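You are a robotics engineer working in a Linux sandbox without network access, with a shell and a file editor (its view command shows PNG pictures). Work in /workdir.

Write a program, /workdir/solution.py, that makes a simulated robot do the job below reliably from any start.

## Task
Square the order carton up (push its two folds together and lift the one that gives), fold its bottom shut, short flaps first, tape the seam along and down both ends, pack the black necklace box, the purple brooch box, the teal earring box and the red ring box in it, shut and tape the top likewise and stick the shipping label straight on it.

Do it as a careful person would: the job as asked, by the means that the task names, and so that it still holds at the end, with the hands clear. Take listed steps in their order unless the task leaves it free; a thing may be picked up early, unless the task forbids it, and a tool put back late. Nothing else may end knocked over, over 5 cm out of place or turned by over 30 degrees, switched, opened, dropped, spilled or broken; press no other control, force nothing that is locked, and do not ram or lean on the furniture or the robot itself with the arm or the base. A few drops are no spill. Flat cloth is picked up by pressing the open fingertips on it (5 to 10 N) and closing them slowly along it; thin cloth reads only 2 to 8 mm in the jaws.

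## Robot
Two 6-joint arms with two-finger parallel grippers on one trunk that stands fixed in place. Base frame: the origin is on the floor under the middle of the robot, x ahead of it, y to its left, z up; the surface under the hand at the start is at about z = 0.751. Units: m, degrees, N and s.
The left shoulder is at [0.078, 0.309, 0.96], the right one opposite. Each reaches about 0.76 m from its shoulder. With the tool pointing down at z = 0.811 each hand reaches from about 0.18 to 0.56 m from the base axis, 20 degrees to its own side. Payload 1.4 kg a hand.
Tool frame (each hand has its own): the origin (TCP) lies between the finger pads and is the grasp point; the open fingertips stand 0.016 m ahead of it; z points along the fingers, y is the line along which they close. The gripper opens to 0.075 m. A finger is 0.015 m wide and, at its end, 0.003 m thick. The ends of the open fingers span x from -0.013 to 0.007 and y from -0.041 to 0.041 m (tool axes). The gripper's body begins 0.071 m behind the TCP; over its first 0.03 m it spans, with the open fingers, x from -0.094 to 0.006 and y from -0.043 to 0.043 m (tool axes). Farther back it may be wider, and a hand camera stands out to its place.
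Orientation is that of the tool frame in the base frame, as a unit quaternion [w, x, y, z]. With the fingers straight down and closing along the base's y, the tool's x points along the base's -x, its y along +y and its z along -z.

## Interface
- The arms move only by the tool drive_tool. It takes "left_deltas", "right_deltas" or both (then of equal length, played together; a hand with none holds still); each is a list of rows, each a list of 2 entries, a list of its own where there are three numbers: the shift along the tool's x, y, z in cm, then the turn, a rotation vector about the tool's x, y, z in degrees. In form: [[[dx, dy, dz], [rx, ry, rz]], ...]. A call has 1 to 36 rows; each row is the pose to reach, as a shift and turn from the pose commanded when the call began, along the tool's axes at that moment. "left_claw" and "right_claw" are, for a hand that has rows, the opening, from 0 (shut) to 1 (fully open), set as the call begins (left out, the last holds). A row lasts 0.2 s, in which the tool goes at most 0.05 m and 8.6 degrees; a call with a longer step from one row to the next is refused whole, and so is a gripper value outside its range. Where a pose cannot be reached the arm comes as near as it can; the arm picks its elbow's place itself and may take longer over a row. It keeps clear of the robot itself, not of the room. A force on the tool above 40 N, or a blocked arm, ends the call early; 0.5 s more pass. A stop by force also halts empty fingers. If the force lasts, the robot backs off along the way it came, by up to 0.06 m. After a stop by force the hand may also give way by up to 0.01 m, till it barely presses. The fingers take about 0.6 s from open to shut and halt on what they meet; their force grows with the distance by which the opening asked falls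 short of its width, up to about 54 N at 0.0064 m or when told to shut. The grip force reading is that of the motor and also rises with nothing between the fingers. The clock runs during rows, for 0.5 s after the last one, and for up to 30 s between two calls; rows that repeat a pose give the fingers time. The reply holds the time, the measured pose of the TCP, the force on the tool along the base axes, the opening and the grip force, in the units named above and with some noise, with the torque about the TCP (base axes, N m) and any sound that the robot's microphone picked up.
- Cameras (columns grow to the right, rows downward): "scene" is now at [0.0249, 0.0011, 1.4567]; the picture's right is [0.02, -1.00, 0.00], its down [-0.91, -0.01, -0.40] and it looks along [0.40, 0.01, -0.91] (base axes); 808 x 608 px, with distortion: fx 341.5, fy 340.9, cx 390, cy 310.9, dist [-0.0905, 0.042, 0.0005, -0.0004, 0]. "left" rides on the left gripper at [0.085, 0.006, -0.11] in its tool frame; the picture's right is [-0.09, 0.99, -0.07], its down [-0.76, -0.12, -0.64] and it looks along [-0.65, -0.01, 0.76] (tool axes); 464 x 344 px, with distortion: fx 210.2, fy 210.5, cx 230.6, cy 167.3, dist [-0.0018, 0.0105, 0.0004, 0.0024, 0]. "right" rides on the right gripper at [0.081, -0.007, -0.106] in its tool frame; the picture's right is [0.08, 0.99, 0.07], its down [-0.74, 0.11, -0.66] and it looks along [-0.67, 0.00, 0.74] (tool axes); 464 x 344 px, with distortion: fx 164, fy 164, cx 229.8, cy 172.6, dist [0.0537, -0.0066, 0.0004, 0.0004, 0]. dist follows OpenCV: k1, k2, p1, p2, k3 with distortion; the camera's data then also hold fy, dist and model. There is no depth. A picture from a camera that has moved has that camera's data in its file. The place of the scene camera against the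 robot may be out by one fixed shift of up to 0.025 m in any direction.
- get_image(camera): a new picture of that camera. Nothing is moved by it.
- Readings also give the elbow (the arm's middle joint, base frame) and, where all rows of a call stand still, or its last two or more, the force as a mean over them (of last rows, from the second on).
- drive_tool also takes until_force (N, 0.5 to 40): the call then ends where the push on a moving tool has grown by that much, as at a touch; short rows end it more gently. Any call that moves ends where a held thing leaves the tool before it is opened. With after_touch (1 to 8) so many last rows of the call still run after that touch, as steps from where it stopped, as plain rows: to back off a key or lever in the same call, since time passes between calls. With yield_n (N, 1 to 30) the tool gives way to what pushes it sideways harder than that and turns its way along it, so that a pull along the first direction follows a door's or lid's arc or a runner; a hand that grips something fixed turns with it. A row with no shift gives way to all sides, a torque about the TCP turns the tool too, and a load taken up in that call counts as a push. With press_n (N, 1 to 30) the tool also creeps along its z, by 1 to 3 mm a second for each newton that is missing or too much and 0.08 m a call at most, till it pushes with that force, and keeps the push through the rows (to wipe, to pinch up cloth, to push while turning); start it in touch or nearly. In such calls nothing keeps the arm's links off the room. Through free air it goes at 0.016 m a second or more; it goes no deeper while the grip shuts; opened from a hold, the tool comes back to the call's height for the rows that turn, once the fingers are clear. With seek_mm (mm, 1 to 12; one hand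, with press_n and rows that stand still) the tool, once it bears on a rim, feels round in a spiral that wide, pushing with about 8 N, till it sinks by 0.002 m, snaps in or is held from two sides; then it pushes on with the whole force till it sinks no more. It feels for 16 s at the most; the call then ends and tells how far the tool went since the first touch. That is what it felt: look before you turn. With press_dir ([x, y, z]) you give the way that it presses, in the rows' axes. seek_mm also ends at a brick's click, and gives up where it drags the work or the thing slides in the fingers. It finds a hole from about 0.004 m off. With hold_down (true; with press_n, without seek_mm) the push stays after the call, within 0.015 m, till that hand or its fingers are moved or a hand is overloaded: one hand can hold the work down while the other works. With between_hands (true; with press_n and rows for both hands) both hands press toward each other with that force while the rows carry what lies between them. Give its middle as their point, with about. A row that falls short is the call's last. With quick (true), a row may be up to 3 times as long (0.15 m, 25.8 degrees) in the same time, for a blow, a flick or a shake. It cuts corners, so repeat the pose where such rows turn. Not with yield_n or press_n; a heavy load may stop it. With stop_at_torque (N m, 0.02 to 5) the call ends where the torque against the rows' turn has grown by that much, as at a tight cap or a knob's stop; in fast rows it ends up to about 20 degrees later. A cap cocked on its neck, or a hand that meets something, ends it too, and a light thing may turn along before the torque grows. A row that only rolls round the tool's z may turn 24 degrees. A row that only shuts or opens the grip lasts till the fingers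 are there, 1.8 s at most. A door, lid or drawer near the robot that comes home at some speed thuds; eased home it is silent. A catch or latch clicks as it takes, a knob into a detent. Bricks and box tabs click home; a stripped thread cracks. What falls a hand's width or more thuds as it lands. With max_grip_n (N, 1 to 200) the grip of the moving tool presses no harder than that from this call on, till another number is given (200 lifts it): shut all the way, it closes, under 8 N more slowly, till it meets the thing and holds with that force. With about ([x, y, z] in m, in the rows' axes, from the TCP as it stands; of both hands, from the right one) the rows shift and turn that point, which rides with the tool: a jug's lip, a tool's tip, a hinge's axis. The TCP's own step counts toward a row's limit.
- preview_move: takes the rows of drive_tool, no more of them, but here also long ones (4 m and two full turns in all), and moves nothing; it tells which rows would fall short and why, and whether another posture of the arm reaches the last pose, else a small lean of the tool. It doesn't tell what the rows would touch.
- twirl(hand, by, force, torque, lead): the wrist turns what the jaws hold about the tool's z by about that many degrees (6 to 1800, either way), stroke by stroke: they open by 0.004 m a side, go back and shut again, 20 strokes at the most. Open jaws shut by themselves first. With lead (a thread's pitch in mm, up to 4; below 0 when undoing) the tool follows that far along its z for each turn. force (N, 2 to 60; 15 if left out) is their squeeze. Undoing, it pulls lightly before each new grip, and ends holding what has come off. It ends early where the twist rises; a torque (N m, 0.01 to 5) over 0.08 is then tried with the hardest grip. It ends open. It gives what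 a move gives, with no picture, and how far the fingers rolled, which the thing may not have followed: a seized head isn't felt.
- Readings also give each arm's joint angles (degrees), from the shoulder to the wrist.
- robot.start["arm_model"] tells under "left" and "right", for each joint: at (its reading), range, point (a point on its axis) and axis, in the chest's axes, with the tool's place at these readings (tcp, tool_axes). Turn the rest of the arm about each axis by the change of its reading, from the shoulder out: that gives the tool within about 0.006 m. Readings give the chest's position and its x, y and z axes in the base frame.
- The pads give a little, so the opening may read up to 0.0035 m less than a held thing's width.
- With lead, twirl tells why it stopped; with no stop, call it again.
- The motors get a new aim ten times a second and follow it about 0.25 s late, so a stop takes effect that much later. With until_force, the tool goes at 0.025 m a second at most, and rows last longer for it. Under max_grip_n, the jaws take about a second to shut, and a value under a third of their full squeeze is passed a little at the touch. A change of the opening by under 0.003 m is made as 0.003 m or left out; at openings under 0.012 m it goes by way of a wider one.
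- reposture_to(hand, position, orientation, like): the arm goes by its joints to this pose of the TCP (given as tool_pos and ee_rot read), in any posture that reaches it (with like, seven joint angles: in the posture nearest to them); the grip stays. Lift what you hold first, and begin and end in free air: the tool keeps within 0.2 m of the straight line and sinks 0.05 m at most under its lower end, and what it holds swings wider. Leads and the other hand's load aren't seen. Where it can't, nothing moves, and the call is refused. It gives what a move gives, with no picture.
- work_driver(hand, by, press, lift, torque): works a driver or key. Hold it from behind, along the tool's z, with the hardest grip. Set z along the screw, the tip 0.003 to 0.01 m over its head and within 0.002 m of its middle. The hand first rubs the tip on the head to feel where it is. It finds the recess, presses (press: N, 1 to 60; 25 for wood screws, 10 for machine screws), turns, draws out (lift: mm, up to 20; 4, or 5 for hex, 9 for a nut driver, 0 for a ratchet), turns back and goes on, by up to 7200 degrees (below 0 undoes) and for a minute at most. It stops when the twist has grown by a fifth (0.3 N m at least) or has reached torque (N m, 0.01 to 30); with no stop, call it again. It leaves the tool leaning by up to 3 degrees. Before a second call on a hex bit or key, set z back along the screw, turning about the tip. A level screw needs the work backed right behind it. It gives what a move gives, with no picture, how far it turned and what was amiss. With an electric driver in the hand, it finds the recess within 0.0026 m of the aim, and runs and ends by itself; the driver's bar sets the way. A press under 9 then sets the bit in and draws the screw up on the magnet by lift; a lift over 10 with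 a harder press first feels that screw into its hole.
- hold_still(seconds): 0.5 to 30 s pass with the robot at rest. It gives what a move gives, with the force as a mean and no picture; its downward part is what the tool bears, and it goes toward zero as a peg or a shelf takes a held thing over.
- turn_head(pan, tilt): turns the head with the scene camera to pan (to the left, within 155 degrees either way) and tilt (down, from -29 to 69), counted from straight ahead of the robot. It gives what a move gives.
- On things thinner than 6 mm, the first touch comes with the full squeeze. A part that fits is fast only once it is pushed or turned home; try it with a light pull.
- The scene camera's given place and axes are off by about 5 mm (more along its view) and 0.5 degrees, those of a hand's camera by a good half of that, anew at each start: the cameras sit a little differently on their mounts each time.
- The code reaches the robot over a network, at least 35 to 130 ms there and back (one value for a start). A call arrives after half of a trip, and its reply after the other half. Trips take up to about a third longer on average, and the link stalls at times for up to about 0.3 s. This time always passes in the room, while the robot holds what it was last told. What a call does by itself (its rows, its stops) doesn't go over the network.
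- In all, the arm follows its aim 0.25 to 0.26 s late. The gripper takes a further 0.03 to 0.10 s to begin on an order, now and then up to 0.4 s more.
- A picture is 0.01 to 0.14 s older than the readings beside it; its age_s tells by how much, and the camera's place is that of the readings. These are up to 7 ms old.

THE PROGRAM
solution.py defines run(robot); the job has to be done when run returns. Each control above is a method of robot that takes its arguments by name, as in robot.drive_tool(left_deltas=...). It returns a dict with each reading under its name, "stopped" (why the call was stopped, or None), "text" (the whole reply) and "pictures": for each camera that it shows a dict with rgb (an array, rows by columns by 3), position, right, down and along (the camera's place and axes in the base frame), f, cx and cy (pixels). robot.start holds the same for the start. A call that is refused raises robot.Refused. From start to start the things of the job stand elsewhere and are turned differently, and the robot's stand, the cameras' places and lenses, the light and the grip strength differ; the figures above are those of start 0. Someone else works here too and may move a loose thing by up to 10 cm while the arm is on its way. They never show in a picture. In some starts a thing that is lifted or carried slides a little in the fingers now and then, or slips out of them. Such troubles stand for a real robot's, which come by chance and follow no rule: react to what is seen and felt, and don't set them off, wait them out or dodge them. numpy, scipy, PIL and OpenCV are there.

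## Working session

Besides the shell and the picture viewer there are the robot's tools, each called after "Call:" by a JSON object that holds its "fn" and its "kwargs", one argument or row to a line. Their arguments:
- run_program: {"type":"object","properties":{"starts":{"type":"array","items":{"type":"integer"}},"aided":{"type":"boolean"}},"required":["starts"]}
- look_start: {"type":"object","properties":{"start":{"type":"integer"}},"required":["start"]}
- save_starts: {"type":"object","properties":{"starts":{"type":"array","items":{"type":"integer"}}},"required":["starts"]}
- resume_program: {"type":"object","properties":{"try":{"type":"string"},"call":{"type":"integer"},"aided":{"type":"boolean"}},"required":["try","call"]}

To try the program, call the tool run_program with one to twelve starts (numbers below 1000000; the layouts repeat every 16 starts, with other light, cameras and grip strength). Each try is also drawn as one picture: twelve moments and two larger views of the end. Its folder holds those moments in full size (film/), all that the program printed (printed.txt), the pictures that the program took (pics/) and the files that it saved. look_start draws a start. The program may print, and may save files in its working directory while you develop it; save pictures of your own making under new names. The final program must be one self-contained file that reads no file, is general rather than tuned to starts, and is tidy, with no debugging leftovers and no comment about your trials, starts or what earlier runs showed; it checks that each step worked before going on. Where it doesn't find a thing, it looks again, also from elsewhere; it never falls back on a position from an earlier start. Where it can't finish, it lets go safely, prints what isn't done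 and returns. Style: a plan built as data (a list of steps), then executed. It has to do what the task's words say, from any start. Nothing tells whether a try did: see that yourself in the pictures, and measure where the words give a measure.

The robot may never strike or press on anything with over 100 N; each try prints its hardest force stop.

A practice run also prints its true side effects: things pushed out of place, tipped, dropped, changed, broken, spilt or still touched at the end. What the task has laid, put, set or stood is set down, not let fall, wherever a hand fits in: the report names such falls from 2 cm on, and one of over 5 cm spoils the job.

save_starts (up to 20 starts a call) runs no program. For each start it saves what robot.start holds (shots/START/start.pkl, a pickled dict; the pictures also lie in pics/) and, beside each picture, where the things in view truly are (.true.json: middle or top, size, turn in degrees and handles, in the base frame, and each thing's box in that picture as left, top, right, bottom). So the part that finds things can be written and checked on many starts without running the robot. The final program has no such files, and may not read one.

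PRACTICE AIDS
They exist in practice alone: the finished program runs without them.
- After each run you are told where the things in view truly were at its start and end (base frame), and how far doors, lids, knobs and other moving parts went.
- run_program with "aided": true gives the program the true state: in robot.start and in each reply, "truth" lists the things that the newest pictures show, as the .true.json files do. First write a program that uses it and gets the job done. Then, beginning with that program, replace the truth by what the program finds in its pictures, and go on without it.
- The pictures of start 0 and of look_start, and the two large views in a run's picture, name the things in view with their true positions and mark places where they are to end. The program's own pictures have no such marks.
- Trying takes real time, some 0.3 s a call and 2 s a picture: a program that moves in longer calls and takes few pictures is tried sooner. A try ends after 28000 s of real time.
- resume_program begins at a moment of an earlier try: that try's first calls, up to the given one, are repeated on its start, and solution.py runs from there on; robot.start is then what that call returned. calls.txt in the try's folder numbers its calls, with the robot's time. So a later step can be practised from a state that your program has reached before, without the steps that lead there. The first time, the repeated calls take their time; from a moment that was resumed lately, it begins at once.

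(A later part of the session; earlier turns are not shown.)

```bash
cd /workdir && cat dev/see.py
```

```text
# ---------------------------------------------------------------- looking

EYE = np.array([0.083, 0, -0.108])


def look_down_on(job, hand, spot):
    """A hand's picture of a spot from above."""
    arm, blocks = job.arm[hand], job.room.blocks()

    def cost(q):
        p, R = pose = arm.true_pose(q, 0)
        sight = spot - p - R @ EYE
        return (2 * job.room.squeeze({hand: pose}, arm.gap, blocks, 0.04) + np.sum((sight / 0.1 + 3.3 * Z) ** 2)
                + np.sum(((unit(sight) @ R - turn(Y, -18) @ Z) / 0.15) ** 2))

    job.go(hand, arm.true_pose(tune(cost, arm.USUAL, [35, 20, 25, 30, 25, 50], 12, 40)[0], 0))
    job.rig.grip({hand: arm.claw})
    view = job.look(hand)
    job.park(hand)
    return view


def see(job, name, find, enough, near, camera="scene"):
    """Find a thing with a camera; failing that, with the free hands out of the way, and then with their cameras."""
    def views():
        yield job.look(camera)
        for hand in free:
            job.park(hand)
        yield job.look()
        for hand in free:
            with suppress(Trouble):
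                yield look_down_on(job, hand, near * LEVEL + job.room.level * Z)

    free = [h for h in HANDS[::1 if near[1] > 0 else -1] if h not in job.room.carried and not job.arm[h].push.any()]
    for view in views():
        score, thing = find(view)
        note_seen(job, name, score, thing, view)
        if score > enough:
            return thing
    raise Trouble(f"the {name} is not to be seen")


def see_carton(job):
    """The carton as it should be by now; failing that, as it was last seen."""
    def find(view):
        found = find_carton(view, job.carton, job.tints)
        return found if found[0] > 0.5 and not job.troubles else best([found, find_carton(view, job.things["carton"], job.tints)])

    job.expect(job.note("carton", see(job, "carton", find, 0.42, job.carton.p)))
    follow_the_rest(job)
    return job.carton


def follow_the_rest(job):
    """Keep track of the boxes and the gun as far as the last picture shows them."""
    floor = job.room.level * Z
    for name, thing in job.things.items():
        if name in BOXES and name in job.room.things:
            score, box = find_box(job.view, name, thing.size, thing.p * LEVEL + floor, 0.11)
            if score > 2 and np.linalg.norm(box.p - thing.p) > 0.01:
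                note_seen(job, name, score, box, job.view, True)
                job.note(name, box)
    if "gun" in job.room.things:
        score, gun = find_gun(job.view, job.things["gun"].p * LEVEL + floor, 0.11)
        if score > 0.85 and np.linalg.norm(gun.p - job.things["gun"].p) > 0.01:
            note_seen(job, "tape gun", score, gun, job.view, True)
            note_gun(job, gun)


def check_unmoved(job):
    """With the hands near it, the carton should still be where it was."""
    there, carton = find_carton(job.look(), job.carton, job.tints)
    here, _ = fit_edges(job.view, job.carton.shifted, [0.002, 0.002, 1, 1] + [0.5] * 4, (2, 2))
    note_seen(job, "carton", there, carton, job.view, 'here %.2f gulf %.0f' % (here, 1000 * gulf(carton.place, job.carton.place)))
    check(gulf(carton.place, job.carton.place) < 0.01 or there < here + 0.06, "the carton has been moved")


def note_gun(job, gun):
    """If the gun has been moved while it lay on the table, the place where it belongs has moved with it."""
    home, last = job.gun_home, job.things.get("gun")
    if home is None:
        job.gun_home = gun
    elif "gun" in job.room.things and np.linalg.norm(gun.p - last.p) > 0.03:
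        job.gun_home = Gun(home.p + gun.p - last.p, gun.R @ last.R.T @ home.R)
    return job.note("gun", gun)


def see_gun(job, camera="scene"):
    near, reach = (job.things["gun"].p, 0.16) if "gun" in job.room.things else (WORK - 0.42 * Y, 0.32)
    return note_gun(job, see(job, "tape gun", lambda view: find_gun(view, near * LEVEL + job.room.level * Z, reach), 0.75, near, camera))


def see_box(job, name, camera="scene"):
    """A box near where it was; failing that, anywhere and on any face."""
    def find(view):
        found = find_box(view, name, size, near, reach)
        return found if found[0] > 1.8 else best(find_box(view, name, BOXES[name] @ order, WORK + floor, 0.4) for order in np.array([[X, Y, Z], [X, Z, Y]]))

    box, floor = job.things.get(name), job.room.level * Z
    near, size, reach = (box.p - box.size[2] / 2 * Z, box.size, 0.12) if box else (WORK + 0.1 * Y + floor, BOXES[name], 0.3)
    return job.note(name, see(job, name, find, 1.7, near, camera))


def see_label(job):
    near = WORK + [0.12, 0.06, job.room.level + FEEDER[2]]
    label = job.note("label", see(job, "label", lambda view: find_label(view, near, 0.28, range(-54, 55, 6)), 1.8, near))
    job.note("feeder", Block(label.p + label.R @ [0.026, 0, -FEEDER[2] / 2], label.R, FEEDER))
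    return label


def see_held_gun(job):
    """The gun's place in the right hand's axes; where the picture is not clear, as it was before."""
    check(job.arm["right"].gap > 0.015, "the tape gun is not in the hand")
    view = job.rig.look("right")
    p, R = view.tool

    def model(x):
        S = R @ GUN_GRASP[1].T
        return Gun(p + S @ (x[:3] - GUN_GRASP[0]), S @ turn(Y, x[3]))

    def fit(z):
        shifts = np.outer(np.arange(-0.018, 0.019, 0.002), X) + z * Z
        x = np.r_[shifts[hub_contrast(view, model(np.zeros(4)), shifts).argmax()], 0]
        return fit_hub(view, model, x, np.array([0.01, 0.004, 0.015, 6]), (0.006, 0.004, 0.003))

    gun, miss = min(map(fit, (-0.03, -0.015, -0.005, 0.005, 0.015)), key=lambda found: found[1])
    log('  held', np.round(1000 * ((gun.p - p) @ R @ GUN_GRASP[1].T + GUN_GRASP[0]), 1), rotvec(GUN_GRASP[1] @ R.T @ gun.R), '%.3f mm' % (1000 * miss), '%.2f' % hub_contrast(view, gun)[0])
    if miss < 0.00015:
        job.held = Gun((gun.p - p) @ R, R.T @ gun.R)
    return job.held


def see_held_label(job, way):
    """The label in the left hand, which should point a certain way."""
    p, R = job.arm["left"].pose
    for _ in range(2):
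        share, label = find_held_label(job.rig.look("scene"), p + R @ TIP, way)
        note_seen(job, "label", share, label, job.view, 'droop %.0f' % math.degrees(math.asin(-label.R[2, 0])))
        if share > 0.3:
            return label
    raise Trouble("the label is not in the hand")


def look_around(job):
    """Learn the arms' and cameras' errors, and find the table and all things on it."""
    views, points = survey(job.rig)
    job.room = room = Room(job.rig, table_height(points))
    room.things["back"] = [backdrop(points)]
    job.expect(job.note("carton", see(job, "flat carton", lambda view: find_flat_carton(view, room.level), 0.42, WORK - 0.2 * Y)))
    job.tints = tints(views[-1], job.carton)
    see_label(job)
    see_gun(job)
    for name in BOXES:
        see_box(job, name)
    job.park()


def knows_all_things(job):
    return all(name in job.things for name in BOXES)


def look_again(job):
    if knows_all_things(job):
        see_carton(job)
        see_gun(job)
```

```bash
cd /workdir && cat dev/pack.py
```

```text
# ---------------------------------------------------------------- packing

# Where a box is set down in the carton (along, across), at which end the hand's camera is, the hand's pitch and lean,
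# the grip's offset from the box's middle, and how far the box is then slid across.
Slot = namedtuple("Slot", "along across end pitch lean offset slide")
SLOTS = {"black necklace box": Slot(-0.03, 0.01, -1, 16, 11, -0.007, -0.052),
         "purple brooch box": Slot(-0.048, 0.02, -1, 15, 17, -0.02, 0),
         "teal earring box": Slot(0.052, 0.015, 1, 17, 13, -0.014, 0.03),
         "red ring box": Slot(0.068, -0.014, 1, 7, -7, -0.003, 0)}
BOX_GRIP, BOX_ROOM = 18, 0.022


def box_grasp(box, way, pitch, offset, lean=0.0, deep=0.0):
    R = turn(Z, way) @ box.R
    return box.p + R @ [offset, 0, box.size[2] / 2 - deep], R @ turn(X, lean) @ turn(Y, -pitch) @ frame(-Z, x=X)


def grasp_ways(box):
    return range(0, 360, 90 if box.size[0] == box.size[1] else 180)


def grasp_cost(job, hand, name, box, pose):
    room = job.room
    others, table = room.blocks([name, "table"]), np.array(room.things["table"])
    return sum(room.squeeze({hand: p}, min(FULL_GAP, box.size[1] + BOX_ROOM), others, 0.015, table) for p in (pose, raised(pose, 0.06)))


def grasp_to_pack(job, name, box):
    holds = [(way, SLOTS[name].pitch, SLOTS[name].offset, 0, -0.002) for way in grasp_ways(box)]
    return min((grasp_cost(job, "right", name, box, box_grasp(box, *hold)), hold) for hold in holds)


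def grasp_to_pass(job, name, box, hand="left"):
    found = [(tune(lambda x: grasp_cost(job, hand, name, box, box_grasp(box, way, *x)),
                   [-10, 0, 0], [15, (box.size[0] - 0.04) / 6, 5], 4, 12), way) for way in grasp_ways(box)]
    return min((cost, (way, *x)) for (x, cost), way in found)


def check_held(job, hand, name):
    check(abs(job.arm[hand].gap + 0.001 - job.things[name].size[1]) < 0.005, f"the {name} is not between the fingers")


def pick_box(job, hand, name, choose):
    for _ in range(4):
        box = job.things[name]
        job.hold = choose(job, name, box)[1]
        job.go(hand, raised(box_grasp(box, *job.hold), 0.06), min(FULL_GAP, box.size[1] + BOX_ROOM))
        seen = see_box(job, name, hand)
        box = job.note(name, max((seen.shifted([0, 0, way]) for way in grasp_ways(seen)), key=lambda alike: np.sum(alike.R * box.R)))
        pose = box_grasp(box, *job.hold)
        if (np.array(apart(raised(pose, 0.06), job.arm[hand].aim)) < [0.01, 8]).all():
            break
    else:
        raise Trouble(f"the {name} does not lie still")
    job.move({hand: [raised(pose, 0.035), pose]}, step=0.015)
    job.jaws(hand, 0, max_grip_n=BOX_GRIP)
    check_held(job, hand, name)
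    job.room.carry(hand, name)
    job.move({hand: raised(pose, 0.05)}, step=0.015)


def set_box_down(job, hand, usual=None, handy=False):
    """Set the held box down near a place (x, y, yaw), or near where it was; if handy, so that the right hand can pack it."""
    name = job.room.carried[hand]
    box, (way, *hold) = job.things[name], job.hold[:3]

    def laid(x):
        return Block([x[0], x[1], box.p[2]], turn(Z, x[2]), box.size)

    def cost(x):
        return (grasp_cost(job, hand, name, laid(x), box_grasp(laid(x), 0, *hold)) + 3 * job.crowding(laid(x), name)
                + (handy and grasp_to_pack(job, name, laid(x))[0]))

    x, _ = tune(cost, usual or [*box.p[:2], bearing(box.R[:, 0]) + way], [0.03, 0.035, 20], 6, 20)
    pose = box_grasp(laid(x), 0, *hold)
    job.go(hand, raised(pose, 0.05))
    check_held(job, hand, name)
    job.move({hand: pose}, step=0.012)
    job.jaws(hand, box.size[1] + 0.018, max_grip_n=200)
    job.room.drop(hand)
    job.note(name, laid(x))
    job.move({hand: raised(pose, 0.05)})
    job.park(hand)
    see_box(job, name)


def make_room(job):
    """Put aside the boxes that lie where the carton is to be squared up."""
    needed = Block([*FOR_SQUARING[:2], job.room.level], turn(Z, FOR_SQUARING[2]), [LENGTH, WIDTH, DEPTH]).blocks()
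    for name in BOXES:
        if distances(filled(job.things[name].blocks()), needed).min() < 0.02:
            pick_box(job, "left", name, grasp_to_pass)
            set_box_down(job, "left", [0.37, 0.2, 180])


def is_inside(carton, box):
    return (np.abs((box.p - carton.p) @ carton.R)[:2] < [LENGTH / 2, WIDTH / 2]).all()


def find_in_carton(job, name, view, up=0.0):
    score, box = find_box(view, name, job.things[name].size, job.carton.p * LEVEL + (job.room.level + 2 * CARD + up) * Z, LENGTH / 2)
    return score * is_inside(job.carton, box), box


def is_packed(job, name):
    if name in job.room.things or name in job.fallen:
        return False
    try:
        return bool(see(job, name, partial(find_in_carton, job, name), 1.3, job.carton.p, "right"))
    except Trouble:
        return False
    finally:
        job.park("right")


def take_out_fallen_box(job, name):
    """A box that has slipped from the fingers into the carton is taken out again, to be packed properly."""
    if name not in job.fallen:
        return
    job.fallen.remove(name)
    with suppress(Trouble):
        if not is_inside(job.carton, see_box(job, name)):
            return
    try:
        view = look_down_on(job, "right", job.carton.p)
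        score, box = best(find_in_carton(job, name, view, up) for up in (0, 0.03))
        note_seen(job, name, score, box, view, np.hstack(grasp_to_pass(job, name, box, "right")))
        check(score > 1.3 and grasp_to_pass(job, name, box, "right")[0] < 9, f"the {name} cannot be taken up again")
        job.note(name, box)
        pick_box(job, "right", name, partial(grasp_to_pass, hand="right"))
    finally:
        job.room.things.pop(name, None)
    set_box_down(job, "right", beside_carton(job), handy=True)


def beside_carton(job):
    return [0.39, job.carton.p[1] + 0.23, 130]


def pack_box(job, name):
    slot, c = SLOTS[name], job.carton
    if grasp_to_pack(job, name, see_box(job, name))[0] > 2:
        pick_box(job, "left", name, grasp_to_pass)
        set_box_down(job, "left", beside_carton(job), handy=True)
    pick_box(job, "right", name, grasp_to_pack)
    _, width, height = job.things[name].size

    def inside(along, across, up, lean, behind):
        R = turn(X, lean)
        return (c.p + c.R @ ([along, across, up - DEPTH / 2 - 0.002] + R[:, 2] * behind),
                c.R @ R @ turn(Y, -slot.end * slot.pitch) @ frame(-Z, x=slot.end * X))

    def fingertip(across, up=0.0):
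        return inside(slot.along - slot.end * 0.006, across, height - 0.004 + up, 3 + 280 * across, TIP[2])

    along, low = slot.along + slot.end * slot.offset, 0.013 + abs(math.sin(math.radians(slot.lean))) * width / 2 + height / 2
    way_in = [inside(*key, height / 2 + 0.002) for key in (
        (along - 0.1 * slot.along, 0, 0.19 + height / 2, 8), (along, slot.across / 2, low + 0.07, (slot.lean + 8) / 2),
        (along, slot.across, low + 0.025, slot.lean), (along, slot.across, low, slot.lean))]
    job.go("right", way_in[0])
    check_held(job, "right", name)
    check_unmoved(job)
    job.move({"right": way_in[1:]}, step=0.012)
    job.jaws("right", width + 0.011, max_grip_n=200)
    job.room.drop("right")
    job.move({"right": way_in[2]}, step=0.012)
    if slot.slide:
        side = np.sign(slot.slide)
        first, last = slot.across - side * (width / 2 + 0.011), slot.across + slot.slide - side * (width / 2 + 0.004)
        job.move({"right": fingertip(slot.across, 0.026)}, step=0.01)
        job.jaws("right", 0)
        job.move({"right": [fingertip(first, 0.026), fingertip(first)]}, step=0.01)
        if side > 0:
            job.move({"right": [fingertip(last), fingertip(last - 0.006, 0.025)]}, step=0.01)
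        else:
            for k in (0.35, 0.7, 1):
                spread = inside(slot.along + 0.006, first + k * (0.016 - first), height - 0.004, 13 - 5 * k, TIP[2])
                job.move({"right": spread}, step=0.004, claws={"right": 0.95 * k})
            job.jaws("right", 0.03)
    job.move({"right": way_in[1::-1]}, step=0.02)
```

```bash
cd /workdir && cat dev/sight_things.py dev/job.py dev/drive.py dev/dropper.py
```

```text
# ---------------------------------------------------------------- finding things in a picture

WORK = np.array([0.45, 0.0, 0.0])
COLOURS = dict(zip(BOXES, np.array([(4.25, 0.04, 0.08), (4.8, 0.3, -0.32), (5.0, -0.48, -0.19), (4.6, 0.92, 0.45)])[..., None, None]))
CARD_TINT, TINT_MEASURE = np.array([0.2, 0.42]), np.array([[4.0, 14.0], [6.0, -9.0]])
GOLD = np.array([5.4, 0.15, 0.6])[:, None, None]


def best(finds):
    """Every finder gives a score and the thing."""
    return max(finds, key=lambda find: find[0])


def size_of(colours):
    return np.sqrt(np.sum(colours ** 2, -3))


def find_box(view, name, size, centre, reach):
    """A box that stands at a centre's height: its lid has its colour, four edges and gold lettering."""
    def score(patch):
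        inner = rims(patch, size, -0.01, -0.002)
        lid = inner.mean(0)
        gold = np.sum((patch(-0.014, 0.014, -0.004, 0.004) - lid) * (GOLD - lid), 0) / (size_of(GOLD - lid) ** 2 + 0.1)
        off = size_of((inner - COLOURS[name]) * [[[0.3]], [[1]], [[1]]]).mean(0)
        edges = np.sqrt(np.minimum(size_of(rims(patch, size, 0, 0.004) - rims(patch, size, -0.004, 0)), 0.8)).mean(0)
        return edges + np.minimum(2 * gold, 1) - 2 * off - size_of(inner - lid).mean(0)

    fits = []
    for points, p, R in scan(view, centre + size[2] * Z, reach, range(0, 180, 9), score, size[0] / 2 + 0.006)[:3]:
        share, box = fit_edges(view, Block(p - size[2] / 2 * Z, R, size).shifted, [0.004, 0.004, 6], spacing=0.003)
        fits.append((points + 2 * share, box))
    return best(fits)


def find_label(view, centre, reach, yaws):
    """A white sheet that is lighter than what is round it."""
    def score(patch):
        inner = rims(patch, LABEL, -0.008, -0.002)
        step = np.minimum(np.einsum("i,sixy->sxy", [1, -1, -1], inner - rims(patch, LABEL, 0.002, 0.008)), 1)
        return step.mean(0) + step.min(0) - 2 * size_of(inner[:, 1:]).mean(0) + np.minimum(inner[:, 0].min(0) - 5.1, 0)

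    points, p, R = scan(view, centre, reach, yaws, score, LABEL[0] / 2 + 0.008)[0]
    share, label = fit_edges(view, Block(p, R, LABEL).shifted, [0.004, 0.004, 4], (3, 2, 2), spacing=0.003)
    return points + share, label


def find_held_label(view, tip, way):
    """The label as it droops from the fingertips."""
    def model(x):
        R = turn(Z, bearing(way) + x[2]) @ turn(Y, DROOP + x[3])
        return Block(tip + R @ [LABEL[0] / 2 - LABEL_BITE + x[0], x[1], 0], R, LABEL)

    light, red, yellow = np.moveaxis(view.planes[::2, ::2], 2, 0)
    white, spread = np.clip(np.minimum(light - 5, 0.2 - np.hypot(red, yellow - 0.04)) * 15, -0.6, 1), [0.002, 0.002, 6, 6]
    first, _ = tune(lambda x: (white.size - covered(view, white, model(x).blocks())) / 5, np.zeros(4), spread, 8, 30)
    share, label = fit_edges(view, lambda x: model(first + x), spread, (3, 2, 2), spacing=0.003)
    return share * (covered(view, white, label.blocks()) > 30), label


# ---------------------------------------------------------------- the job's state and common moves

DOWN = frame(-Z, x=-X)
PARK = {"left": np.array([25.0, 0, 95, 70, 0, 0]), "right": np.array([-45.0, 0, 95, 70, 0, 0])}
LIFT = np.array([0.0, -9, 0, 9, 0, 0])

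# The carton's places (x, y, yaw) at which both arms have the most reach to spare.
FOR_SQUARING, FOR_THE_BOTTOM = (0.395, -0.165, -96), (0.42, -0.195, -49)
FOR_PACKING, FOR_THE_TOP = (0.415, -0.32, -83), (0.458, -0.21, -48)


def bearing(v):
    return math.degrees(math.atan2(v[1], v[0]))


def other_hand(hand):
    return HANDS[1 - HANDS.index(hand)]


def raised(pose, by):
    return pose[0] + by * Z, pose[1]


def backed(pose, by):
    return pose[0] - by * pose[1][:, 2], pose[1]


def leaning(way, pitch):
    """Axes of a hand that points down and, by some degrees, along a level direction."""
    return turn(cross(way, Z), pitch) @ frame(-Z, x=-way)


def touch(point, toward, R, gap=0.0):
    """The pose in which the fingertips' foremost corner in a direction lies at a point."""
    n = np.tanh(8 * toward @ R)
    return point - R @ [0.0075 * n[0] - 0.0005, (gap / 2 + 0.003) * n[1], TIP[2]], R


class Job:
    """The robot, what it knows of the room, and the moves that all steps share."""

    def __init__(self, robot):
        self.rig = Rig(robot)
        self.arm = self.rig.arm
        self.room = Room(self.rig, 0.75)
        self.view = self.tints = self.carton = self.gun_home = self.held = self.hold = None
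        self.things, self.troubles, self.fallen, self.strip_unfinished = {}, [], set(), False

    def move(self, goals, **options):
        """Straight moves, given as poses by hand or as a list of such."""
        if isinstance(goals, list):
            goals = {h: [g[h] for g in goals] for h in goals[0]}
        push = {h: self.arm[h].push for h in goals}
        stopped = self.rig.line(goals, **options)
        if stopped and "left the tool" in stopped and not any(len(self.room.load[h]) for h in goals):
            push.update(options.get("push", {}))
            goals, push = ({h: v[-1] if isinstance(v, list) else v for h, v in by_hand.items()} for by_hand in (goals, push))
            stopped = self.rig.line(goals, **{**options, "push": push})
        check(not stopped, f"a move was stopped ({stopped})")

    def go(self, hand, goal, gap=None):
        self.room.go(hand, goal, None if gap is None else gap / FULL_GAP)

    def jaws(self, hands, gap, **options):
        self.rig.grip({h: gap / FULL_GAP for h in ([hands] if isinstance(hands, str) else hands)}, **options)

    def pinch(self, *hands):
        self.jaws(hands, 0)
        check(all(self.arm[h].gap > 0.001 for h in hands), "a flap is not between the fingers")

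    def bear(self, **forces):
        """Change what the hands push with, where they are."""
        self.move({h: self.arm[h].aim for h in forces}, rest=2, push=forces)

    def is_parked(self, hand):
        return np.abs(self.arm[hand].want - PARK[hand]).max() < 3

    def park(self, *hands):
        for hand in hands or HANDS:
            if not self.is_parked(hand):
                self.go(hand, PARK[hand])

    def look(self, camera="scene"):
        """A picture in which the arms are left out."""
        self.view = self.rig.look(camera)
        self.view.cover(np.vstack([self.room.balls(hand, arm.bent) for hand, arm in self.arm.items()]))
        return self.view

    def heard(self, sound):
        return sound in self.rig.reply["text"].partition("heard")[2].partition("\n")[0]

    def expect(self, carton):
        self.carton = carton
        self.room.things["carton"] = carton.blocks()
        return carton

    def note(self, name, thing):
        self.things[name] = thing
        self.room.things[name] = thing.blocks()
        return thing

    def crowding(self, thing, name="carton", want=0.03):
        """How near a thing would come to the others: 0 with room to spare, 4 in touch."""
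        shell = filled(thing.blocks(), 0.04)
        return 4 * max(0, 1 - self.room.space(np.vstack([shell, shell + (thing.p - shell) * LEVEL / 2]), name).min() / want) ** 2

def enc(v):
    if isinstance(v, (Block, Carton, Gun)): return ('$', type(v).__name__, v.__dict__)
    return {k: enc(w) for k, w in v.items()} if isinstance(v, dict) else v
def dec(v):
    if isinstance(v, tuple) and len(v) == 3 and isinstance(v[0], str) and v[0] == '$':
        o = object.__new__(globals()[v[1]]); o.__dict__.update(v[2]); return o
    return {k: dec(w) for k, w in v.items()} if isinstance(v, dict) else v
def mark(job, name, at=None):
    checkpoint(job.rig, name, z0=job.room.level, at=at, job=enc({k: v for k, v in job.__dict__.items() if k not in ('rig', 'arm', 'room', 'view')}), room={k: v for k, v in job.room.__dict__.items() if k != 'rig'})
def resumed(robot, run, n, base=None):
    g, ex = restore(robot, run, n, base); job = Job(g.robot); job.rig = g; job.arm = g.arm
    if 'job' not in ex: furnish(job, ex['z0'], ex['points']); return job, (0, 1)
    job.__dict__.update(dec(ex['job'])); job.room = Room(g, ex['z0']); job.room.__dict__.update(ex['room'])
    job.troubles = []
    if 'boxes' in job.__dict__: job.things = dict(job.__dict__.pop('boxes'), gun=job.__dict__.pop('gun'))
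    return job, ex['at']
WATCH = {}
def watch(job):
    play = job.rig.play
    def low(k, v):
        if v < WATCH.get(k, (9e9,))[0]:
            f = sys._getframe(2)
            while f.f_code.co_name in ('line', 'swing', 'move', 'go', 'bear', 'park', 'roll', 'lay', 'lift', 'carry', 'fold'): f = f.f_back
            WATCH[k] = v, f.f_lineno
    def watched(paths, *a, **k):
        room = job.room; n = max(map(len, paths.values()))
        for i in range(n - 1, -1, -2):
            q = {h: paths[h][min(i, len(paths[h]) - 1)] if h in paths else job.arm[h].want for h in HANDS}; balls = {h: room.balls(h, q[h]) for h in HANDS}
            low('arms', 1000 * min(room.between(link_balls(job.arm[h].kin, q[h]), balls[other_hand(h)]) for h in HANDS))
            for h in paths:
                A = job.arm[h]; low(h[0] + 'm', 2.5 * A.margin(A.true_pose(q[h], 0))); b = balls[h]
                for name, t in room.things.items():
                    if name not in ('carton', 'table') and distances(A.true_pose(q[h], 0)[0][None], np.array(t))[0] > 0.012: low(h[0] + '>' + name[:5], 1000 * (distances(b[:, :3], np.array(t)) - b[:, 3]).min())
        return play(paths, *a, **k)
    job.rig.play = watched
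def watched(limit=9):
    s = ' '.join('%s%.0f@%d' % (k, v / (2.5 if k[1:] == 'm' else 1), n) for k, (v, n) in WATCH.items() if v < limit); WATCH.clear(); return s
class Enough(Exception): pass
def drive(job, at=(0, 0), until=(99, 0)):
    import traceback
    def wrap(k, i, action):
        name = getattr(action, 'func', action).__name__
        def wrapped(job):
            if i is not None and not job.troubles:
                if (k, i) < at: return
                if (k, i) >= until: raise Enough
            t = time.process_time(); log('>>', k, '-' if i is None else i, name)
            try:
                if (k, i) in FORCE: FORCE.pop((k, i))(job)
                r = (job.park() or True) if i is None and is_dry(job) else action(job)
            except (Trouble, job.rig.robot.Refused) as e:
                tb = traceback.extract_tb(e.__traceback__); log('TROUBLE', name, e, [f.lineno for f in tb][1:3], tb[1].line[:90]); print('TROUBLE', k, name, e, '#%d' % _N[0]) if _LOG else None
                if _LOG: job.rig.look('scene')
                raise
            if w := watched(): log('   WATCH', w)
            if r is not None and not r: log('   NO'); print('NO', k, name)
            if i is not None: mark(job, '%s %.1f s' % (name, time.process_time() - t), (k, i + 1))
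            return r
        return wrapped
    plain = {n: globals()[n] for n in ('let_go', 'look_again')}
    with suppress(Enough):
        for k, step in list(enumerate(PLAN))[at[0]:]:
            globals().update({n: wrap(k, None, f) for n, f in plain.items()})
            if not attempt(job, Step(step.what, [wrap(k, i, a) for i, a in enumerate(step.actions)], wrap(k, None, step.worked))):
                with suppress(Trouble, job.rig.robot.Refused): let_go(job)
                print('GIVEN UP', k); return
        log('ALL DONE'); print('ALL DONE') if _LOG else None
def run(robot):
    if hasattr(type(robot), 'DRY') and not RESUME:
        n = int(sys.argv[1]) % 16 if len(sys.argv) > 1 else 3; job, at = resumed(robot, (60 + n // 8, 16 + n), 42); at = (1, 0)
    elif RESUME: job, at = resumed(robot, *RESUME)
    else: job, at = Job(Counted(robot)), (0, 0); note_truth(robot.start)
    if is_dry(job): watch(job); go_dry(); globals().update(TRIES=1)
    try: drive(job, AT or at, UNTIL)
    except Exception as e:
        import traceback; log(traceback.format_exc()); print('CRASH', repr(e)[:200], [(f.name, f.lineno) for f in traceback.extract_tb(e.__traceback__)][4:])
    if BYE: job.rig.swing(both(np.array([-100., -20, 60, 0, 0, 0]))); bye(job.rig)
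def fail(job): raise Trouble('forced')
RESUME, AT, UNTIL, FORCE, BYE = None, None, (99, 0), {}, False

_check_held, _dropped = check_held, set()
def check_held(job, hand, name):
    if sys._getframe(1).f_code.co_name == 'pack_box' and name not in _dropped:
        _dropped.add(name); job.jaws(hand, 0.075); job.jaws(hand, 0)
    _check_held(job, hand, name)
```

```bash
cd /workdir && cat dev/room.py
```

```text
# ---------------------------------------------------------------- shapes and clearances

TABLE_DEPTH = 0.478


def block(centre, axes, size):
    """A box as one row of numbers: middle, axes, half sizes."""
    return np.r_[centre, np.ravel(axes), np.asarray(size) / 2]


def distances(points, blocks):
    """Distance of each point from the nearest block; below zero inside one."""
    axes = blocks[:, 3:12].reshape(-1, 3, 3)
    over = np.abs(points @ axes - np.einsum("ni,nij->nj", blocks[:, :3], axes)[:, None]) - blocks[:, None, 12:]
    outside = np.maximum(over, 0)
    return (np.sqrt(np.einsum("nmi,nmi->nm", outside, outside)) + np.minimum(over.max(2), 0)).min(0)


def skin(sections, spacing=0.011):
    """Points on a body given by its sections (z, x from, x to, y from, y to)."""
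    points = []
    for a, b in zip(sections, sections[1:]):
        for z, x0, x1, y0, y1 in np.linspace(a, b, math.ceil(np.abs(np.subtract(a, b)).max() / spacing) + 1):
            xs, ys = (np.linspace(lo, hi, math.ceil((hi - lo) / spacing) + 1) for lo, hi in ((x0, x1), (y0, y1)))
            points += [(x, y, z) for x in xs for y in ys if x in (x0, x1) or y in (y0, y1)]
    return np.unique(np.round(points, 5), axis=0)


FINGER = skin([(0.015, -0.008, 0.007, 0, 0.003), (0, -0.02, 0.007, 0, 0.006), (-0.02, -0.04, 0.007, 0, 0.012),
               (-0.038, -0.06, 0.007, 0, 0.021), (-0.052, -0.095, 0.007, 0, 0.03)])
PALM = skin([(-0.057, -0.095, 0.007, -0.045, 0.045), (-0.085, -0.095, 0.007, -0.045, 0.045)], 0.016)
KNOBS = np.array([(-0.044, 0, z, 0.031) for z in (-0.1, -0.125, -0.15, -0.175)]
                 + [(x, 0, -0.122, 0.012) for x in (0, 0.02, 0.04, 0.06)] + [(0.095, 0, -0.123, 0.021)])


def hand_balls(pose, gap):
    """The gripper and its camera as balls (x, y, z, radius)."""
    finger = FINGER + [0, gap / 2, 0]
    points = np.vstack([finger, finger * [1, -1, 1], PALM])
    balls = np.vstack([np.c_[points, np.zeros(len(points))], KNOBS])
    balls[:, :3] = balls[:, :3] @ pose[1].T + pose[0]
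    return balls


def link_balls(kin, q):
    """Upper arm, forearm and wrist as balls."""
    shoulder, elbow, pitch, wrist, _, _ = kin.links(q)
    across = turn(Z, q[0])[:, 1]
    corner = elbow + 0.06 * turn(across, kin.BEND - 90) @ unit(pitch - elbow)
    motor = wrist + 0.063 * cross(wrist - pitch, across) / kin.WRIST
    return np.vstack([np.linspace(np.r_[a, ra], np.r_[b, rb], n) for a, ra, b, rb, n in (
        ((shoulder + elbow) / 2, 0.04, elbow, 0.05, 4), (corner, 0.045, pitch, 0.04, 8), (pitch, 0.042, motor, 0.032, 3),
        (wrist, 0.032, motor, 0.032, 3), (motor, 0.032, motor + (pitch - wrist) * 0.6, 0.036, 2))])


def filled(blocks, spacing=0.025):
    """Points all over some blocks."""
    points = []
    for b in blocks:
        grid = np.meshgrid(*(np.linspace(-h, h, math.ceil(2 * h / spacing) + 1) if h > 0.002 else [0] for h in b[12:]))
        points.append(b[:3] + np.reshape(grid, (3, -1)).T @ b[3:12].reshape(3, 3).T)
    return np.vstack(points)


def tune(cost, usual, spread, rounds=7, batch=30):
    """The values near the usual ones for which a cost is least, and that cost."""
    usual, spread = np.array(usual, float), np.array(spread, float)
    dice = np.random.default_rng(0)
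    tried = [(cost(usual), np.zeros(len(usual)))]
    width = np.full(len(usual), 1.2)
    for k in range(rounds if tried[0][0] > 0.02 else 0):
        for _ in range(batch if k else 2 * batch):
            x = tried[dice.integers(min(len(tried), 4)) if k else 0][1] + width * dice.standard_normal(len(usual))
            if k == 0 or 0.1 * x @ x < tried[3][0]:
                tried.append((cost(usual + x * spread) + 0.1 * x @ x, x))
        tried.sort(key=lambda t: t[0])
        width = 0.4 * width + 0.4 * np.std([x for _, x in tried[:6]], 0)
    total, x = tried[0]
    return usual + x * spread, total - 0.1 * x @ x


class Room:
    """What stands around, and moves that keep clear of it."""

    def __init__(self, rig, level):
        self.rig, self.level = rig, level
        self.things = {"table": [block([0.9, 0, level - 0.1], np.eye(3), [1.6, 3, 0.2])],
                       "robot": [block([0.035, 0, 0.85], np.eye(3), [0.25, 0.87, 0.106]),
                                 block([-0.04, 0, 1.2], np.eye(3), [0.08, 0.08, 0.62]),
                                 block([0.02, 0, 1.46], np.eye(3), [0.14, 0.16, 0.12])]}
        self.load, self.carried = {h: np.zeros((0, 3)) for h in HANDS}, {}

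    def blocks(self, skip=()):
        return np.vstack([b for name, b in self.things.items() if name not in skip])

    def space(self, points, name):
        """How far some points of a thing lie from all other things, taken to reach far down, and its lowest from the table's edge."""
        blocks, (back,) = self.blocks([name, "table"]), self.things["back"]
        blocks[:, [2, 14]] += [-0.1, 0.1]
        normal = back[3:12:3]
        before = ((back[:3] - points * LEVEL - self.level * Z) @ normal - back[12]) / np.hypot(*normal[:2])
        edge = np.where(points[..., 2] < self.level + 0.015, TABLE_DEPTH + 0.025 - before, 1)
        return np.minimum(distances(points.reshape(-1, 3), blocks).reshape(edge.shape), edge)

    def carry(self, hand, name):
        """From now on a thing rides with a hand."""
        p, R = self.rig.arm[hand].pose
        self.load[hand], self.carried[hand] = (filled(self.things.pop(name)) - p) @ R, name

    def drop(self, hand):
        self.load[hand], self.rig.arm[hand].weight = np.zeros((0, 3)), 0.0
        self.carried.pop(hand, None)

    def balls(self, hand, q, gap=None):
        arm = self.rig.arm[hand]
        p, R = pose = arm.true_pose(q, 0)
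        load = self.load[hand] @ R.T + p
        return np.vstack([link_balls(arm.kin, q + arm.zero) + np.r_[arm.shift, 0], np.c_[load, np.zeros(len(load))],
                          hand_balls(pose, arm.gap if gap is None else gap)])

    def clearance(self, hand, q, gap, blocks):
        """An arm's balls and their distance from some blocks. The robot judges the way to its own body by its readings."""
        balls = self.balls(hand, q, gap)
        clear = (distances(balls[:, :3], blocks) - balls[:, 3]).min()
        if clear < 0.04:
            read = hand_balls(self.rig.arm[hand].kin.pose(q), gap)
            clear = min(clear, (distances(read[:, :3], np.array(self.things["robot"])) - read[:, 3]).min())
        return balls, clear

    @staticmethod
    def between(a, b):
        """Clearance between two arms, beyond what the robot itself insists on."""
        a, b = (s[(s[:, 3] > 0) | (np.arange(len(s)) % 3 == 0)] for s in (a, b))
        ra, rb = (s[:, 3] + 0.03 * (s[:, 3] >= 0.04) for s in (a, b))
        return (cdist(a[:, :3], b[:, :3]) - ra[:, None] - rb).min() - 0.012

    def other(self, hand):
        hand = HANDS[1 - HANDS.index(hand)]
        return self.balls(hand, self.rig.arm[hand].want)

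    def squeeze(self, poses, gap, blocks, want=0.02, snug=None):
        """How awkward some hands' poses are: 0 with room and reach to spare, about 4 with none.

        The whole arm should keep `want` from the blocks; `snug` ones may be near the fingertips.
        """
        cost, shapes = 0.0, []
        for hand, pose in poses.items():
            arm = self.rig.arm[hand]
            spare = arm.margin(pose)
            cost += 4 * max(0, 1 - spare / 12) ** 2
            if spare <= 0:
                cost += 8
                continue
            balls, clear = self.clearance(hand, arm.joints(pose), gap[hand] if isinstance(gap, dict) else gap, blocks)
            shapes.append(balls)
            cost += 4 * max(0, 1 - clear / want) ** 2
            if snug is not None:
                behind = np.clip(np.abs((balls[:, :3] - pose[0]) @ pose[1][:, 2] - TIP[2]) / 4 - 0.007, -0.005, 0.012)
                cost += 4 * max(0, (behind + balls[:, 3] - distances(balls[:, :3], snug)).max() / 0.012) ** 2
        if len(shapes) == 2:
            cost += 4 * max(0, 1 - self.between(*shapes) / 0.025) ** 2
        return cost

    def route(self, hand, goal, gap, want=0.03):
        """Joint angles to pass on a clear way to the goal; where no wide way is found, on a narrow one."""
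        arm, blocks, other = self.rig.arm[hand], self.blocks(), self.other(hand)

        def clearance(q):
            balls, clear = self.clearance(hand, q, gap, blocks)
            return min(clear, self.between(balls, other))

        def length(a, b):
            return np.linalg.norm((a - b) * [0.008, 0.008, 0.007, 0.0045, 0.0035, 0.0025])

        ends = [(q, clearance(q) - 0.003) for q in (arm.want, goal)]

        def clear(a, b):
            n = 2 + int(length(a, b) / 0.025)
            for s in sorted(np.arange(1, n + 1), key=lambda i: -(i & -i) - n * (i == n)):
                q = a + (b - a) * s / n
                if clearance(q) < min(want, *(c + 3 * want * length(q, e) for e, c in ends)):
                    return False
            return True

        if clear(arm.want, goal):
            return [goal]
        dice = np.random.default_rng(0)
        trees = [[arm.want]], [[goal]]
        for tree in trees:
            p, R = arm.true_pose(tree[0][0], 0)
            for up in (0.03, 0.07, 0.12):
                if arm.margin((p + up * Z, R)) > 1 and clear(tree[-1][-1], arm.joints((p + up * Z, R))):
                    tree.append(tree[-1] + [arm.joints((p + up * Z, R))])
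        found = [a + b[::-1] for a, b in product(*trees) if clear(a[-1], b[-1])]
        for k in range(0 if found else 600):
            q = arm.want + dice.random() * (goal - arm.want) + [0, -8, -4, 0, 0, 0]
            q = np.clip(q + dice.standard_normal(6) * min(12 + k / 8, 35), arm.kin.LOW + 10, arm.kin.HIGH - 10)
            links = []
            for tree in trees:
                near = min(tree, key=lambda chain: length(chain[-1], q) + 0.05 * len(chain))
                for stop in (q, near[-1] + (q - near[-1]) * min(0.5, 0.08 / length(q, near[-1]))):
                    if stop[2] > 20 and clear(near[-1], stop):
                        tree.append(near + [stop])
                        links += [tree[-1]] if stop is q else []
                        break
            if len(links) == 2:
                found.append(links[0] + links[1][-2::-1])
                if len(found) == 5:
                    break
        if not found:
            check(want > 0.01, f"the {hand} arm finds no clear way")
            return self.route(hand, goal, gap, 0.005)
        return min(found, key=lambda chain: sum(map(length, chain, chain[1:])))[1:]

    def go(self, hand, goal, claw=None):
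        """Through free air to a pose or to joint angles."""
        arm = self.rig.arm[hand]
        goal = arm.joints(goal) if isinstance(goal, tuple) else np.array(goal, float)
        gap = max(arm.gap, FULL_GAP * (claw or 0))
        for _ in range(2):
            step = 0.035 if len(self.load[hand]) else 0.05
            if not self.rig.swing({hand: self.route(hand, goal, gap)}, {} if claw is None else {hand: claw}, step):
                return
        raise Trouble(f"the {hand} arm was stopped on its way")


# ---------------------------------------------------------------- the things of the job

LENGTH, WIDTH, DEPTH, FLAP, CARD = 0.21, 0.145, 0.095, 0.073, 0.003
LABEL, FEEDER = (0.114, 0.076, 0.0), (0.118, 0.12, 0.075)
BOXES = {"black necklace box": (0.125, 0.042, 0.028), "purple brooch box": (0.085, 0.054, 0.032),
         "teal earring box": (0.07, 0.05, 0.03), "red ring box": (0.048, 0.048, 0.04)}


class Block:
    """A box, the label or its feeder."""

    def __init__(self, p, R, size):
        self.p, self.R, self.size = np.array(p, float), R, np.array(size)

    def shifted(self, x):
        return Block(self.p + [x[0], x[1], 0], turn(Z, x[2]) @ self.R, self.size)

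    def blocks(self):
        return np.array([block(self.p, self.R, self.size)])


class Carton:
    """The carton's place and shape.

    Its x runs along the long walls and its z toward the end being worked on (end 0).
    Sides 0 and 2 are the long ones. Flap angles count inward from straight on.
    """

    def __init__(self, p, R, skew=90.0, flaps=0.0):
        self.p, self.R, self.skew = np.array(p, float), R, skew
        self.flaps = np.zeros((2, 4)) + flaps

    @property
    def place(self):
        return np.array([*self.p[:2], bearing(self.R[:, 0])])

    @property
    def lid(self):
        """The middle of the shut flaps' upper face."""
        return self.p + (DEPTH / 2 + 0.002) * Z

    def moved(self, x, y, yaw):
        return Carton([x, y, self.p[2]], turn(Z, yaw - bearing(self.R[:, 0])) @ self.R, self.skew, self.flaps)

    def shifted(self, x):
        """Changed in place (x, y, yaw), skew and the angles of four flaps."""
        return self.sheared(max(self.skew + x[3], 1.5)).moved(*self.place + x[:3]).folded(*self.flaps[0] + x[4:])

    def folded(self, *angles):
        return Carton(self.p, self.R, self.skew, [angles, self.flaps[1]])

    def sheared(self, skew):
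        """With the walls at another angle, side 0 staying where it is."""
        new = Carton(self.p, self.R, skew, self.flaps)
        return Carton(self.p + self.corners()[0] - new.corners()[0], self.R, skew, self.flaps)

    def corners(self):
        """The middles of the four creases between the walls; 0 and 2 are the two folds."""
        u, d = self.R[:, 0] * LENGTH / 2, self.R @ turn(Z, self.skew)[:, 0] * WIDTH / 2
        return self.p + np.array([-u - d, u - d, u + d, d - u])

    def side(self, i):
        """The middle of a wall's inner face, the way it runs and the way out."""
        corners = self.corners()
        a, b = corners[i % 4], corners[(i + 1) % 4]
        along = unit(b - a)
        return (a + b) / 2, along, cross(along, self.R[:, 2])

    def hinge(self, i, end=0):
        middle, _, out = self.side(i)
        return middle + out * CARD / 2 + self.R[:, 2] * (1 - 2 * end) * (DEPTH / 2 - 0.0035 * (i % 2))

    def flap(self, i, end=0, angle=None):
        """The way from a flap's hinge to its free edge, and the way its outer face looks."""
        a = math.radians(self.flaps[end, i] if angle is None else angle)
        up, out = self.R[:, 2] * (1 - 2 * end), self.side(i)[2]
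        return up * math.cos(a) - out * math.sin(a), up * math.sin(a) + out * math.cos(a)

    def blocks(self):
        """Four walls, the four flaps of end 0, the four of end 1."""
        walls, flaps = [], [[], []]
        for i in range(4):
            middle, along, out = self.side(i)
            span = (LENGTH, WIDTH)[i % 2]
            walls.append(block(middle + out * CARD / 2, np.c_[along, self.R[:, 2], out], [span, DEPTH - 0.007 * (i % 2), CARD]))
            for end in (0, 1):
                run, face = self.flap(i, end)
                flaps[end].append(block(self.hinge(i, end) + run * FLAP / 2, np.c_[along, run, face], [span - 0.005, FLAP, CARD]))
        return np.array(walls + flaps[0] + flaps[1])


class Gun:
    """The tape gun. Its origin is the middle of the roll; x runs from the handle to the nose, z to the hub."""

    ROLLER, TEETH, HANDLE = np.array([0.1025, -0.0585, 0]), np.array([0.093, -0.033, 0]), np.array([-0.125, -0.025, 0])
    HUB, GROOVE, HEIGHT = np.array([0, 0, 0.025]), 0.035, 0.058

    def __init__(self, p, R):
        self.p, self.R = p, R

    def shifted(self, x):
        return Gun(self.p + [x[0], x[1], 0], turn(Z, x[2]) @ self.R)

    def at(self, local):
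        return self.p + local @ self.R.T

    def blocks(self):
        return np.array([block(self.at(self.HANDLE), self.R, [0.135, 0.024, 0.04]),
                         block(self.at([0.072, -0.035, 0]), self.R @ turn(Z, -38), [0.1, 0.034, 0.058])]
                        + [block(self.p, self.R @ turn(Z, a), [0.105, 0.052, 0.058]) for a in (0, 45, 90, 135)])
```

```bash
cd /workdir && cat dev/cam.py && ./lq 077/49 2>&1 | head -30; ls runs | tail -3; ls runs/077_start49 | head -30
```

```text
# ---------------------------------------------------------------- pictures

MIX = np.float32([[0.3, 0.5, 0.2], [1, -1, 0], [0.5, 0.5, -1]])
FAINT = 0.1


class View:
    """One picture with its lens and its place."""

    def __init__(self, pic):
        self.rgb = np.ascontiguousarray(pic["rgb"], np.uint8)
        self.p = np.array(pic["position"], float)
        u, _, vt = np.linalg.svd(np.column_stack([pic["right"], pic["down"], pic["along"]]))
        self.R = u @ vt
        self.given = self.p, self.R
        self.f = np.array([pic["f"], pic.get("fy", pic["f"])], float)
        self.c = np.array([pic["cx"], pic["cy"]], float)
        self.dist = np.array(pic.get("dist", np.zeros(5)), float)
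        self.cover(np.zeros((0, 4)))

    @cached_property
    def smooth(self):
        return cv2.GaussianBlur(self.rgb.astype(np.float32), (0, 0), 0.6) + 12

    @cached_property
    def planes(self):
        """The picture as lightness and two colour differences, which shadows change little."""
        return np.log(self.smooth) @ MIX.T

    def project(self, points):
        """Pixels of points; those behind or far beside the camera land far outside the picture."""
        local = (np.asarray(points, float) - self.p) @ self.R
        depth = np.maximum(local[..., 2], 1e-3)
        x, y = local[..., 0] / depth, local[..., 1] / depth
        k1, k2, p1, p2, k3 = self.dist
        r2 = np.minimum(x * x + y * y, 3.5)
        s = 1 + r2 * (k1 + r2 * (k2 + r2 * k3))
        a, b = np.clip(x, -2, 2), np.clip(y, -2, 2)
        return np.stack([x * s + 2 * p1 * a * b + p2 * (r2 + 2 * a * a),
                         y * s + p1 * (r2 + 2 * b * b) + 2 * p2 * a * b], -1) * self.f + self.c

    def rays(self, pixels):
        pixels = np.asarray(pixels, float)
        K = np.array([[self.f[0], 0, self.c[0]], [0, self.f[1], self.c[1]], [0, 0, 1]])
        n = cv2.undistortPointsIter(pixels.reshape(-1, 1, 2), K, self.dist, None, None, (cv2.TERM_CRITERIA_COUNT, 25, 0))
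        return (np.c_[n.reshape(-1, 2), np.ones(len(n))] @ self.R.T).reshape(pixels.shape[:-1] + (3,))

    def on_level(self, pixels, z):
        d = self.rays(pixels)
        return self.p + d * ((z - self.p[2]) / d[..., 2:])

    def cover(self, balls):
        """Leave out the picture's rim and what some balls hide."""
        self.free = np.zeros(self.rgb.shape[:2], np.uint8)
        self.free[3:-3, 3:-3] = 1
        depth = (balls[:, :3] - self.p) @ self.R[:, 2]
        for ball, distance in zip(balls[depth > 0.05], depth[depth > 0.05]):
            radius = (1.25 * ball[3] + 0.007) * self.f[0] / distance
            cv2.circle(self.free, self.project(ball[:3]).astype(int).tolist(), round(radius), 0, -1)

    def shows(self, pixels):
        x, y = np.moveaxis(np.clip(pixels + 0.5, 0, np.subtract(self.free.shape[::-1], 1)).astype(int), -1, 0)
        return self.free[y, x] > 0


def sample(image, pixels):
    """Image values between the pixels."""
    grid = np.asarray(pixels, np.float32)
    flat = grid.reshape(-1, grid.shape[-2], 2)
    return cv2.remap(image, flat, None, cv2.INTER_LINEAR, borderMode=cv2.BORDER_REPLICATE).reshape(grid.shape[:-1] + image.shape[2:])


def scan(view, centre, reach, yaws, score, extent, cell=0.002):
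    """Where a flat pattern fits at the height of a centre and within reach of it: a score, place and axes for each yaw, the best first.

    score(patch) rates all places at once; patch(x0, x1, y0, y1) is the mean colour of a rectangle in the pattern's axes.
    """
    n, m = round(reach / cell), round(extent / cell) + 1
    steps = np.arange(-n - m, n + m) + 0.5
    grid = cell * np.stack(np.meshgrid(steps, steps, 0, indexing="ij"), -1)[:, :, 0]
    spots = grid[m:m + 2 * n + 1, m:m + 2 * n + 1] - cell / 2 * LEVEL
    beyond, found = np.linalg.norm(spots, axis=2) > reach, []
    for yaw in yaws:
        R = turn(Z, yaw)
        sums = np.moveaxis(cv2.integral(sample(view.planes, view.project(centre + grid @ R.T))), 2, 0).copy()

        def patch(*bounds):
            ends = np.sort(np.reshape(bounds, (2, 2))).ravel()
            a, b, c, d = (slice(k, k + 2 * n + 1) for k in np.round(ends / cell).astype(int) + m)
            return (sums[:, b, d] - sums[:, a, d] - sums[:, b, c] + sums[:, a, c]) / ((b.start - a.start) * (d.start - c.start))

        scores = np.where(beyond, -np.inf, score(patch))
        found.append((scores.max(), centre + R @ spots.reshape(-1, 3)[scores.argmax()], R))
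    return sorted(found, key=lambda f: -f[0])


def rims(patch, size, a, b):
    """The colours of four strips along a rectangle's sides, from a to b outside them."""
    x, y = np.array(size[:2]) / 2
    return np.array([patch(s * (x + a), s * (x + b), -y, y) for s in (1, -1)] + [patch(-x, x, s * (y + a), s * (y + b)) for s in (1, -1)])


def on_blocks(blocks, owner, local):
    """Points given in the blocks' own measures, -1 to 1."""
    return blocks[owner, :3] + np.einsum("nij,nj->ni", blocks[owner, 3:12].reshape(-1, 3, 3), local * blocks[owner, 12:])


def hidden(eye, points, blocks):
    """Which points lie behind or inside some blocks."""
    axes, half = blocks[:, 3:12].reshape(-1, 3, 3), np.maximum(blocks[:, 12:, None] - 1e-5, 0)
    start = np.einsum("ni,nij->nj", eye - blocks[:, :3], axes)[..., None]
    slowness = 1 / (axes.transpose(0, 2, 1) @ (points - eye).T + 1e-12)
    middle, span = -start * slowness, half * np.abs(slowness)
    return ((middle - span).max(1) < np.minimum((middle + span).min(1), 1)).any(0)


def edge_marks(blocks, spacing):
    """Marks along the blocks' edges: to which block each belongs, where on it it lies, and the way its edge runs."""
    rows = []
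    for k, axis, a, b in product(range(len(blocks)), range(3), (-1, 1), (-1, 1)):
        n = round(2 * blocks[k, 12 + axis] / spacing - 0.3)
        local = np.roll(np.c_[(np.arange(n) * 2 + 1) / max(n, 1) - 1, np.tile([a, b], (n, 1))], axis, 1)
        rows.append(np.c_[np.full(n, k), local, np.tile(np.eye(3)[axis], (n, 1))])
    rows = np.vstack(rows)
    return rows[:, 0].astype(int), rows[:, 1:4], rows[:, 4:]


def edge_profile(view, blocks, marks, reach):
    """The marks that show, their pixels, the ways across their edges, and how sharply the picture changes along these."""
    points = on_blocks(blocks, *marks[:2])
    shown = view.shows(view.project(points)) & ~hidden(view.p, points, blocks)
    owner, local, run = (m[shown | (not shown.any())] for m in marks)
    pixels, ahead = (view.project(on_blocks(blocks, owner, local + s * run)) for s in (0, 0.01))
    along = (ahead - pixels) / (np.linalg.norm(ahead - pixels, axis=1, keepdims=True) + 1e-12)
    normal = along[:, ::-1] * [1, -1]
    strip = pixels[:, None] + np.arange(-reach - 1, reach + 1.1, 0.5)[:, None] * normal[:, None]
    values = sum(sample(view.smooth, strip + s * along[:, None]) for s in (-1.2, 0, 1.2)) @ MIX.T
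    change = np.linalg.norm((values[:, 4:] - values[:, :-4]) * [1, 1.5, 1.5], axis=2) / values[..., :1].mean(1)
    return (owner, local), pixels, normal, change * shown.any()


def support(change):
    return change ** 2 / (change ** 2 + FAINT ** 2)


def agreement(view, blocks, marks):
    """For each spot of the picture on which marks show, how well they lie on an edge."""
    _, pixels, _, strength = edge_profile(view, blocks, marks, 1)
    spots, spot = np.unique(pixels // 5 @ [1, 1000], return_inverse=True)
    best = np.zeros(len(spots))
    np.maximum.at(best, spot, support(strength.max(1)))
    return best


def covered(view, likely, blocks):
    """The sum of a half-size map over the patch that some thin plates make in the picture."""
    corners = on_blocks(blocks, np.arange(len(blocks)).repeat(4), np.tile([(-1, -1, 0), (1, -1, 0), (1, 1, 0), (-1, 1, 0)], (len(blocks), 1)))
    mask = np.zeros(likely.shape, np.uint8)
    for plate in view.project(corners).reshape(-1, 4, 2):
        cv2.fillConvexPoly(mask, np.int32(8 * np.clip(plate, -999, 1999)), 1, shift=4)
    return likely[mask & view.free[::2, ::2] > 0].sum()


def fit_edges(view, model, spread, reaches=(5, 4, 4, 3, 3, 2, 2), spacing=0.005):
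    """Move a model onto the picture's edges, from model(0) on. Returns the share of its outlines that lie on one, and the model."""
    spread, x, share = np.array(spread), np.zeros(len(spread)), 0.0
    marks = edge_marks(model(x).blocks(), spacing)
    for reach in reaches:
        shown, pixels, normal, strength = edge_profile(view, model(x * spread).blocks(), marks, reach)
        rows, inner, offsets = np.arange(len(pixels)), strength[:, 1:-1], np.arange(0.5 - reach, reach, 0.5)
        peaks = np.where((inner >= strength[:, :-2]) & (inner >= strength[:, 2:]), inner, 0)
        k = (peaks * np.exp(-0.5 * (offsets / reach) ** 2)).argmax(1)
        low, top, high = strength[rows, k], strength[rows, k + 1], strength[rows, k + 2]
        miss = offsets[k] + np.clip(0.25 * (high - low) / (2 * top - low - high + 1e-9), -0.25, 0.25)
        weight, step = support(peaks[rows, k]), np.zeros(len(x))
        moved = [view.project(on_blocks(model((x + e) * spread).blocks(), *shown)) - pixels for e in 0.01 * np.eye(len(x))]
        slope = 100 * np.sum(moved * normal, 2).T
        for scale in (reach, 0.7 * reach):
            w = weight / (1 + ((miss - slope @ step) / scale) ** 2) ** 2 / 2
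            step = np.linalg.solve((slope.T * w) @ slope + np.eye(len(x)), (slope.T * w) @ miss - x)
        x += step
        share = np.sum(weight / (1 + ((miss - slope @ step) / 1.5) ** 2)) / max(len(miss), 12)
    return share, model(x * spread)
ls: cannot access '/workdir/runs/0*077_start49': No such file or directory
sed: can't read /log.txt: No such file or directory
075_start49
076_start49
077_start49
236s.pkl
236s.png
238l.pkl
238l.png
247s.pkl
247s.png
249r.pkl
249r.png
256s.pkl
256s.png
262s.pkl
262s.png
263s.pkl
263s.png
264s.pkl
264s.png
267r.pkl
267r.png
269s.pkl
269s.png
270s.pkl
270s.png
271s.pkl
271s.png
272s.pkl
272s.png
274s.pkl
274s.png
275s.pkl
275s.png
```

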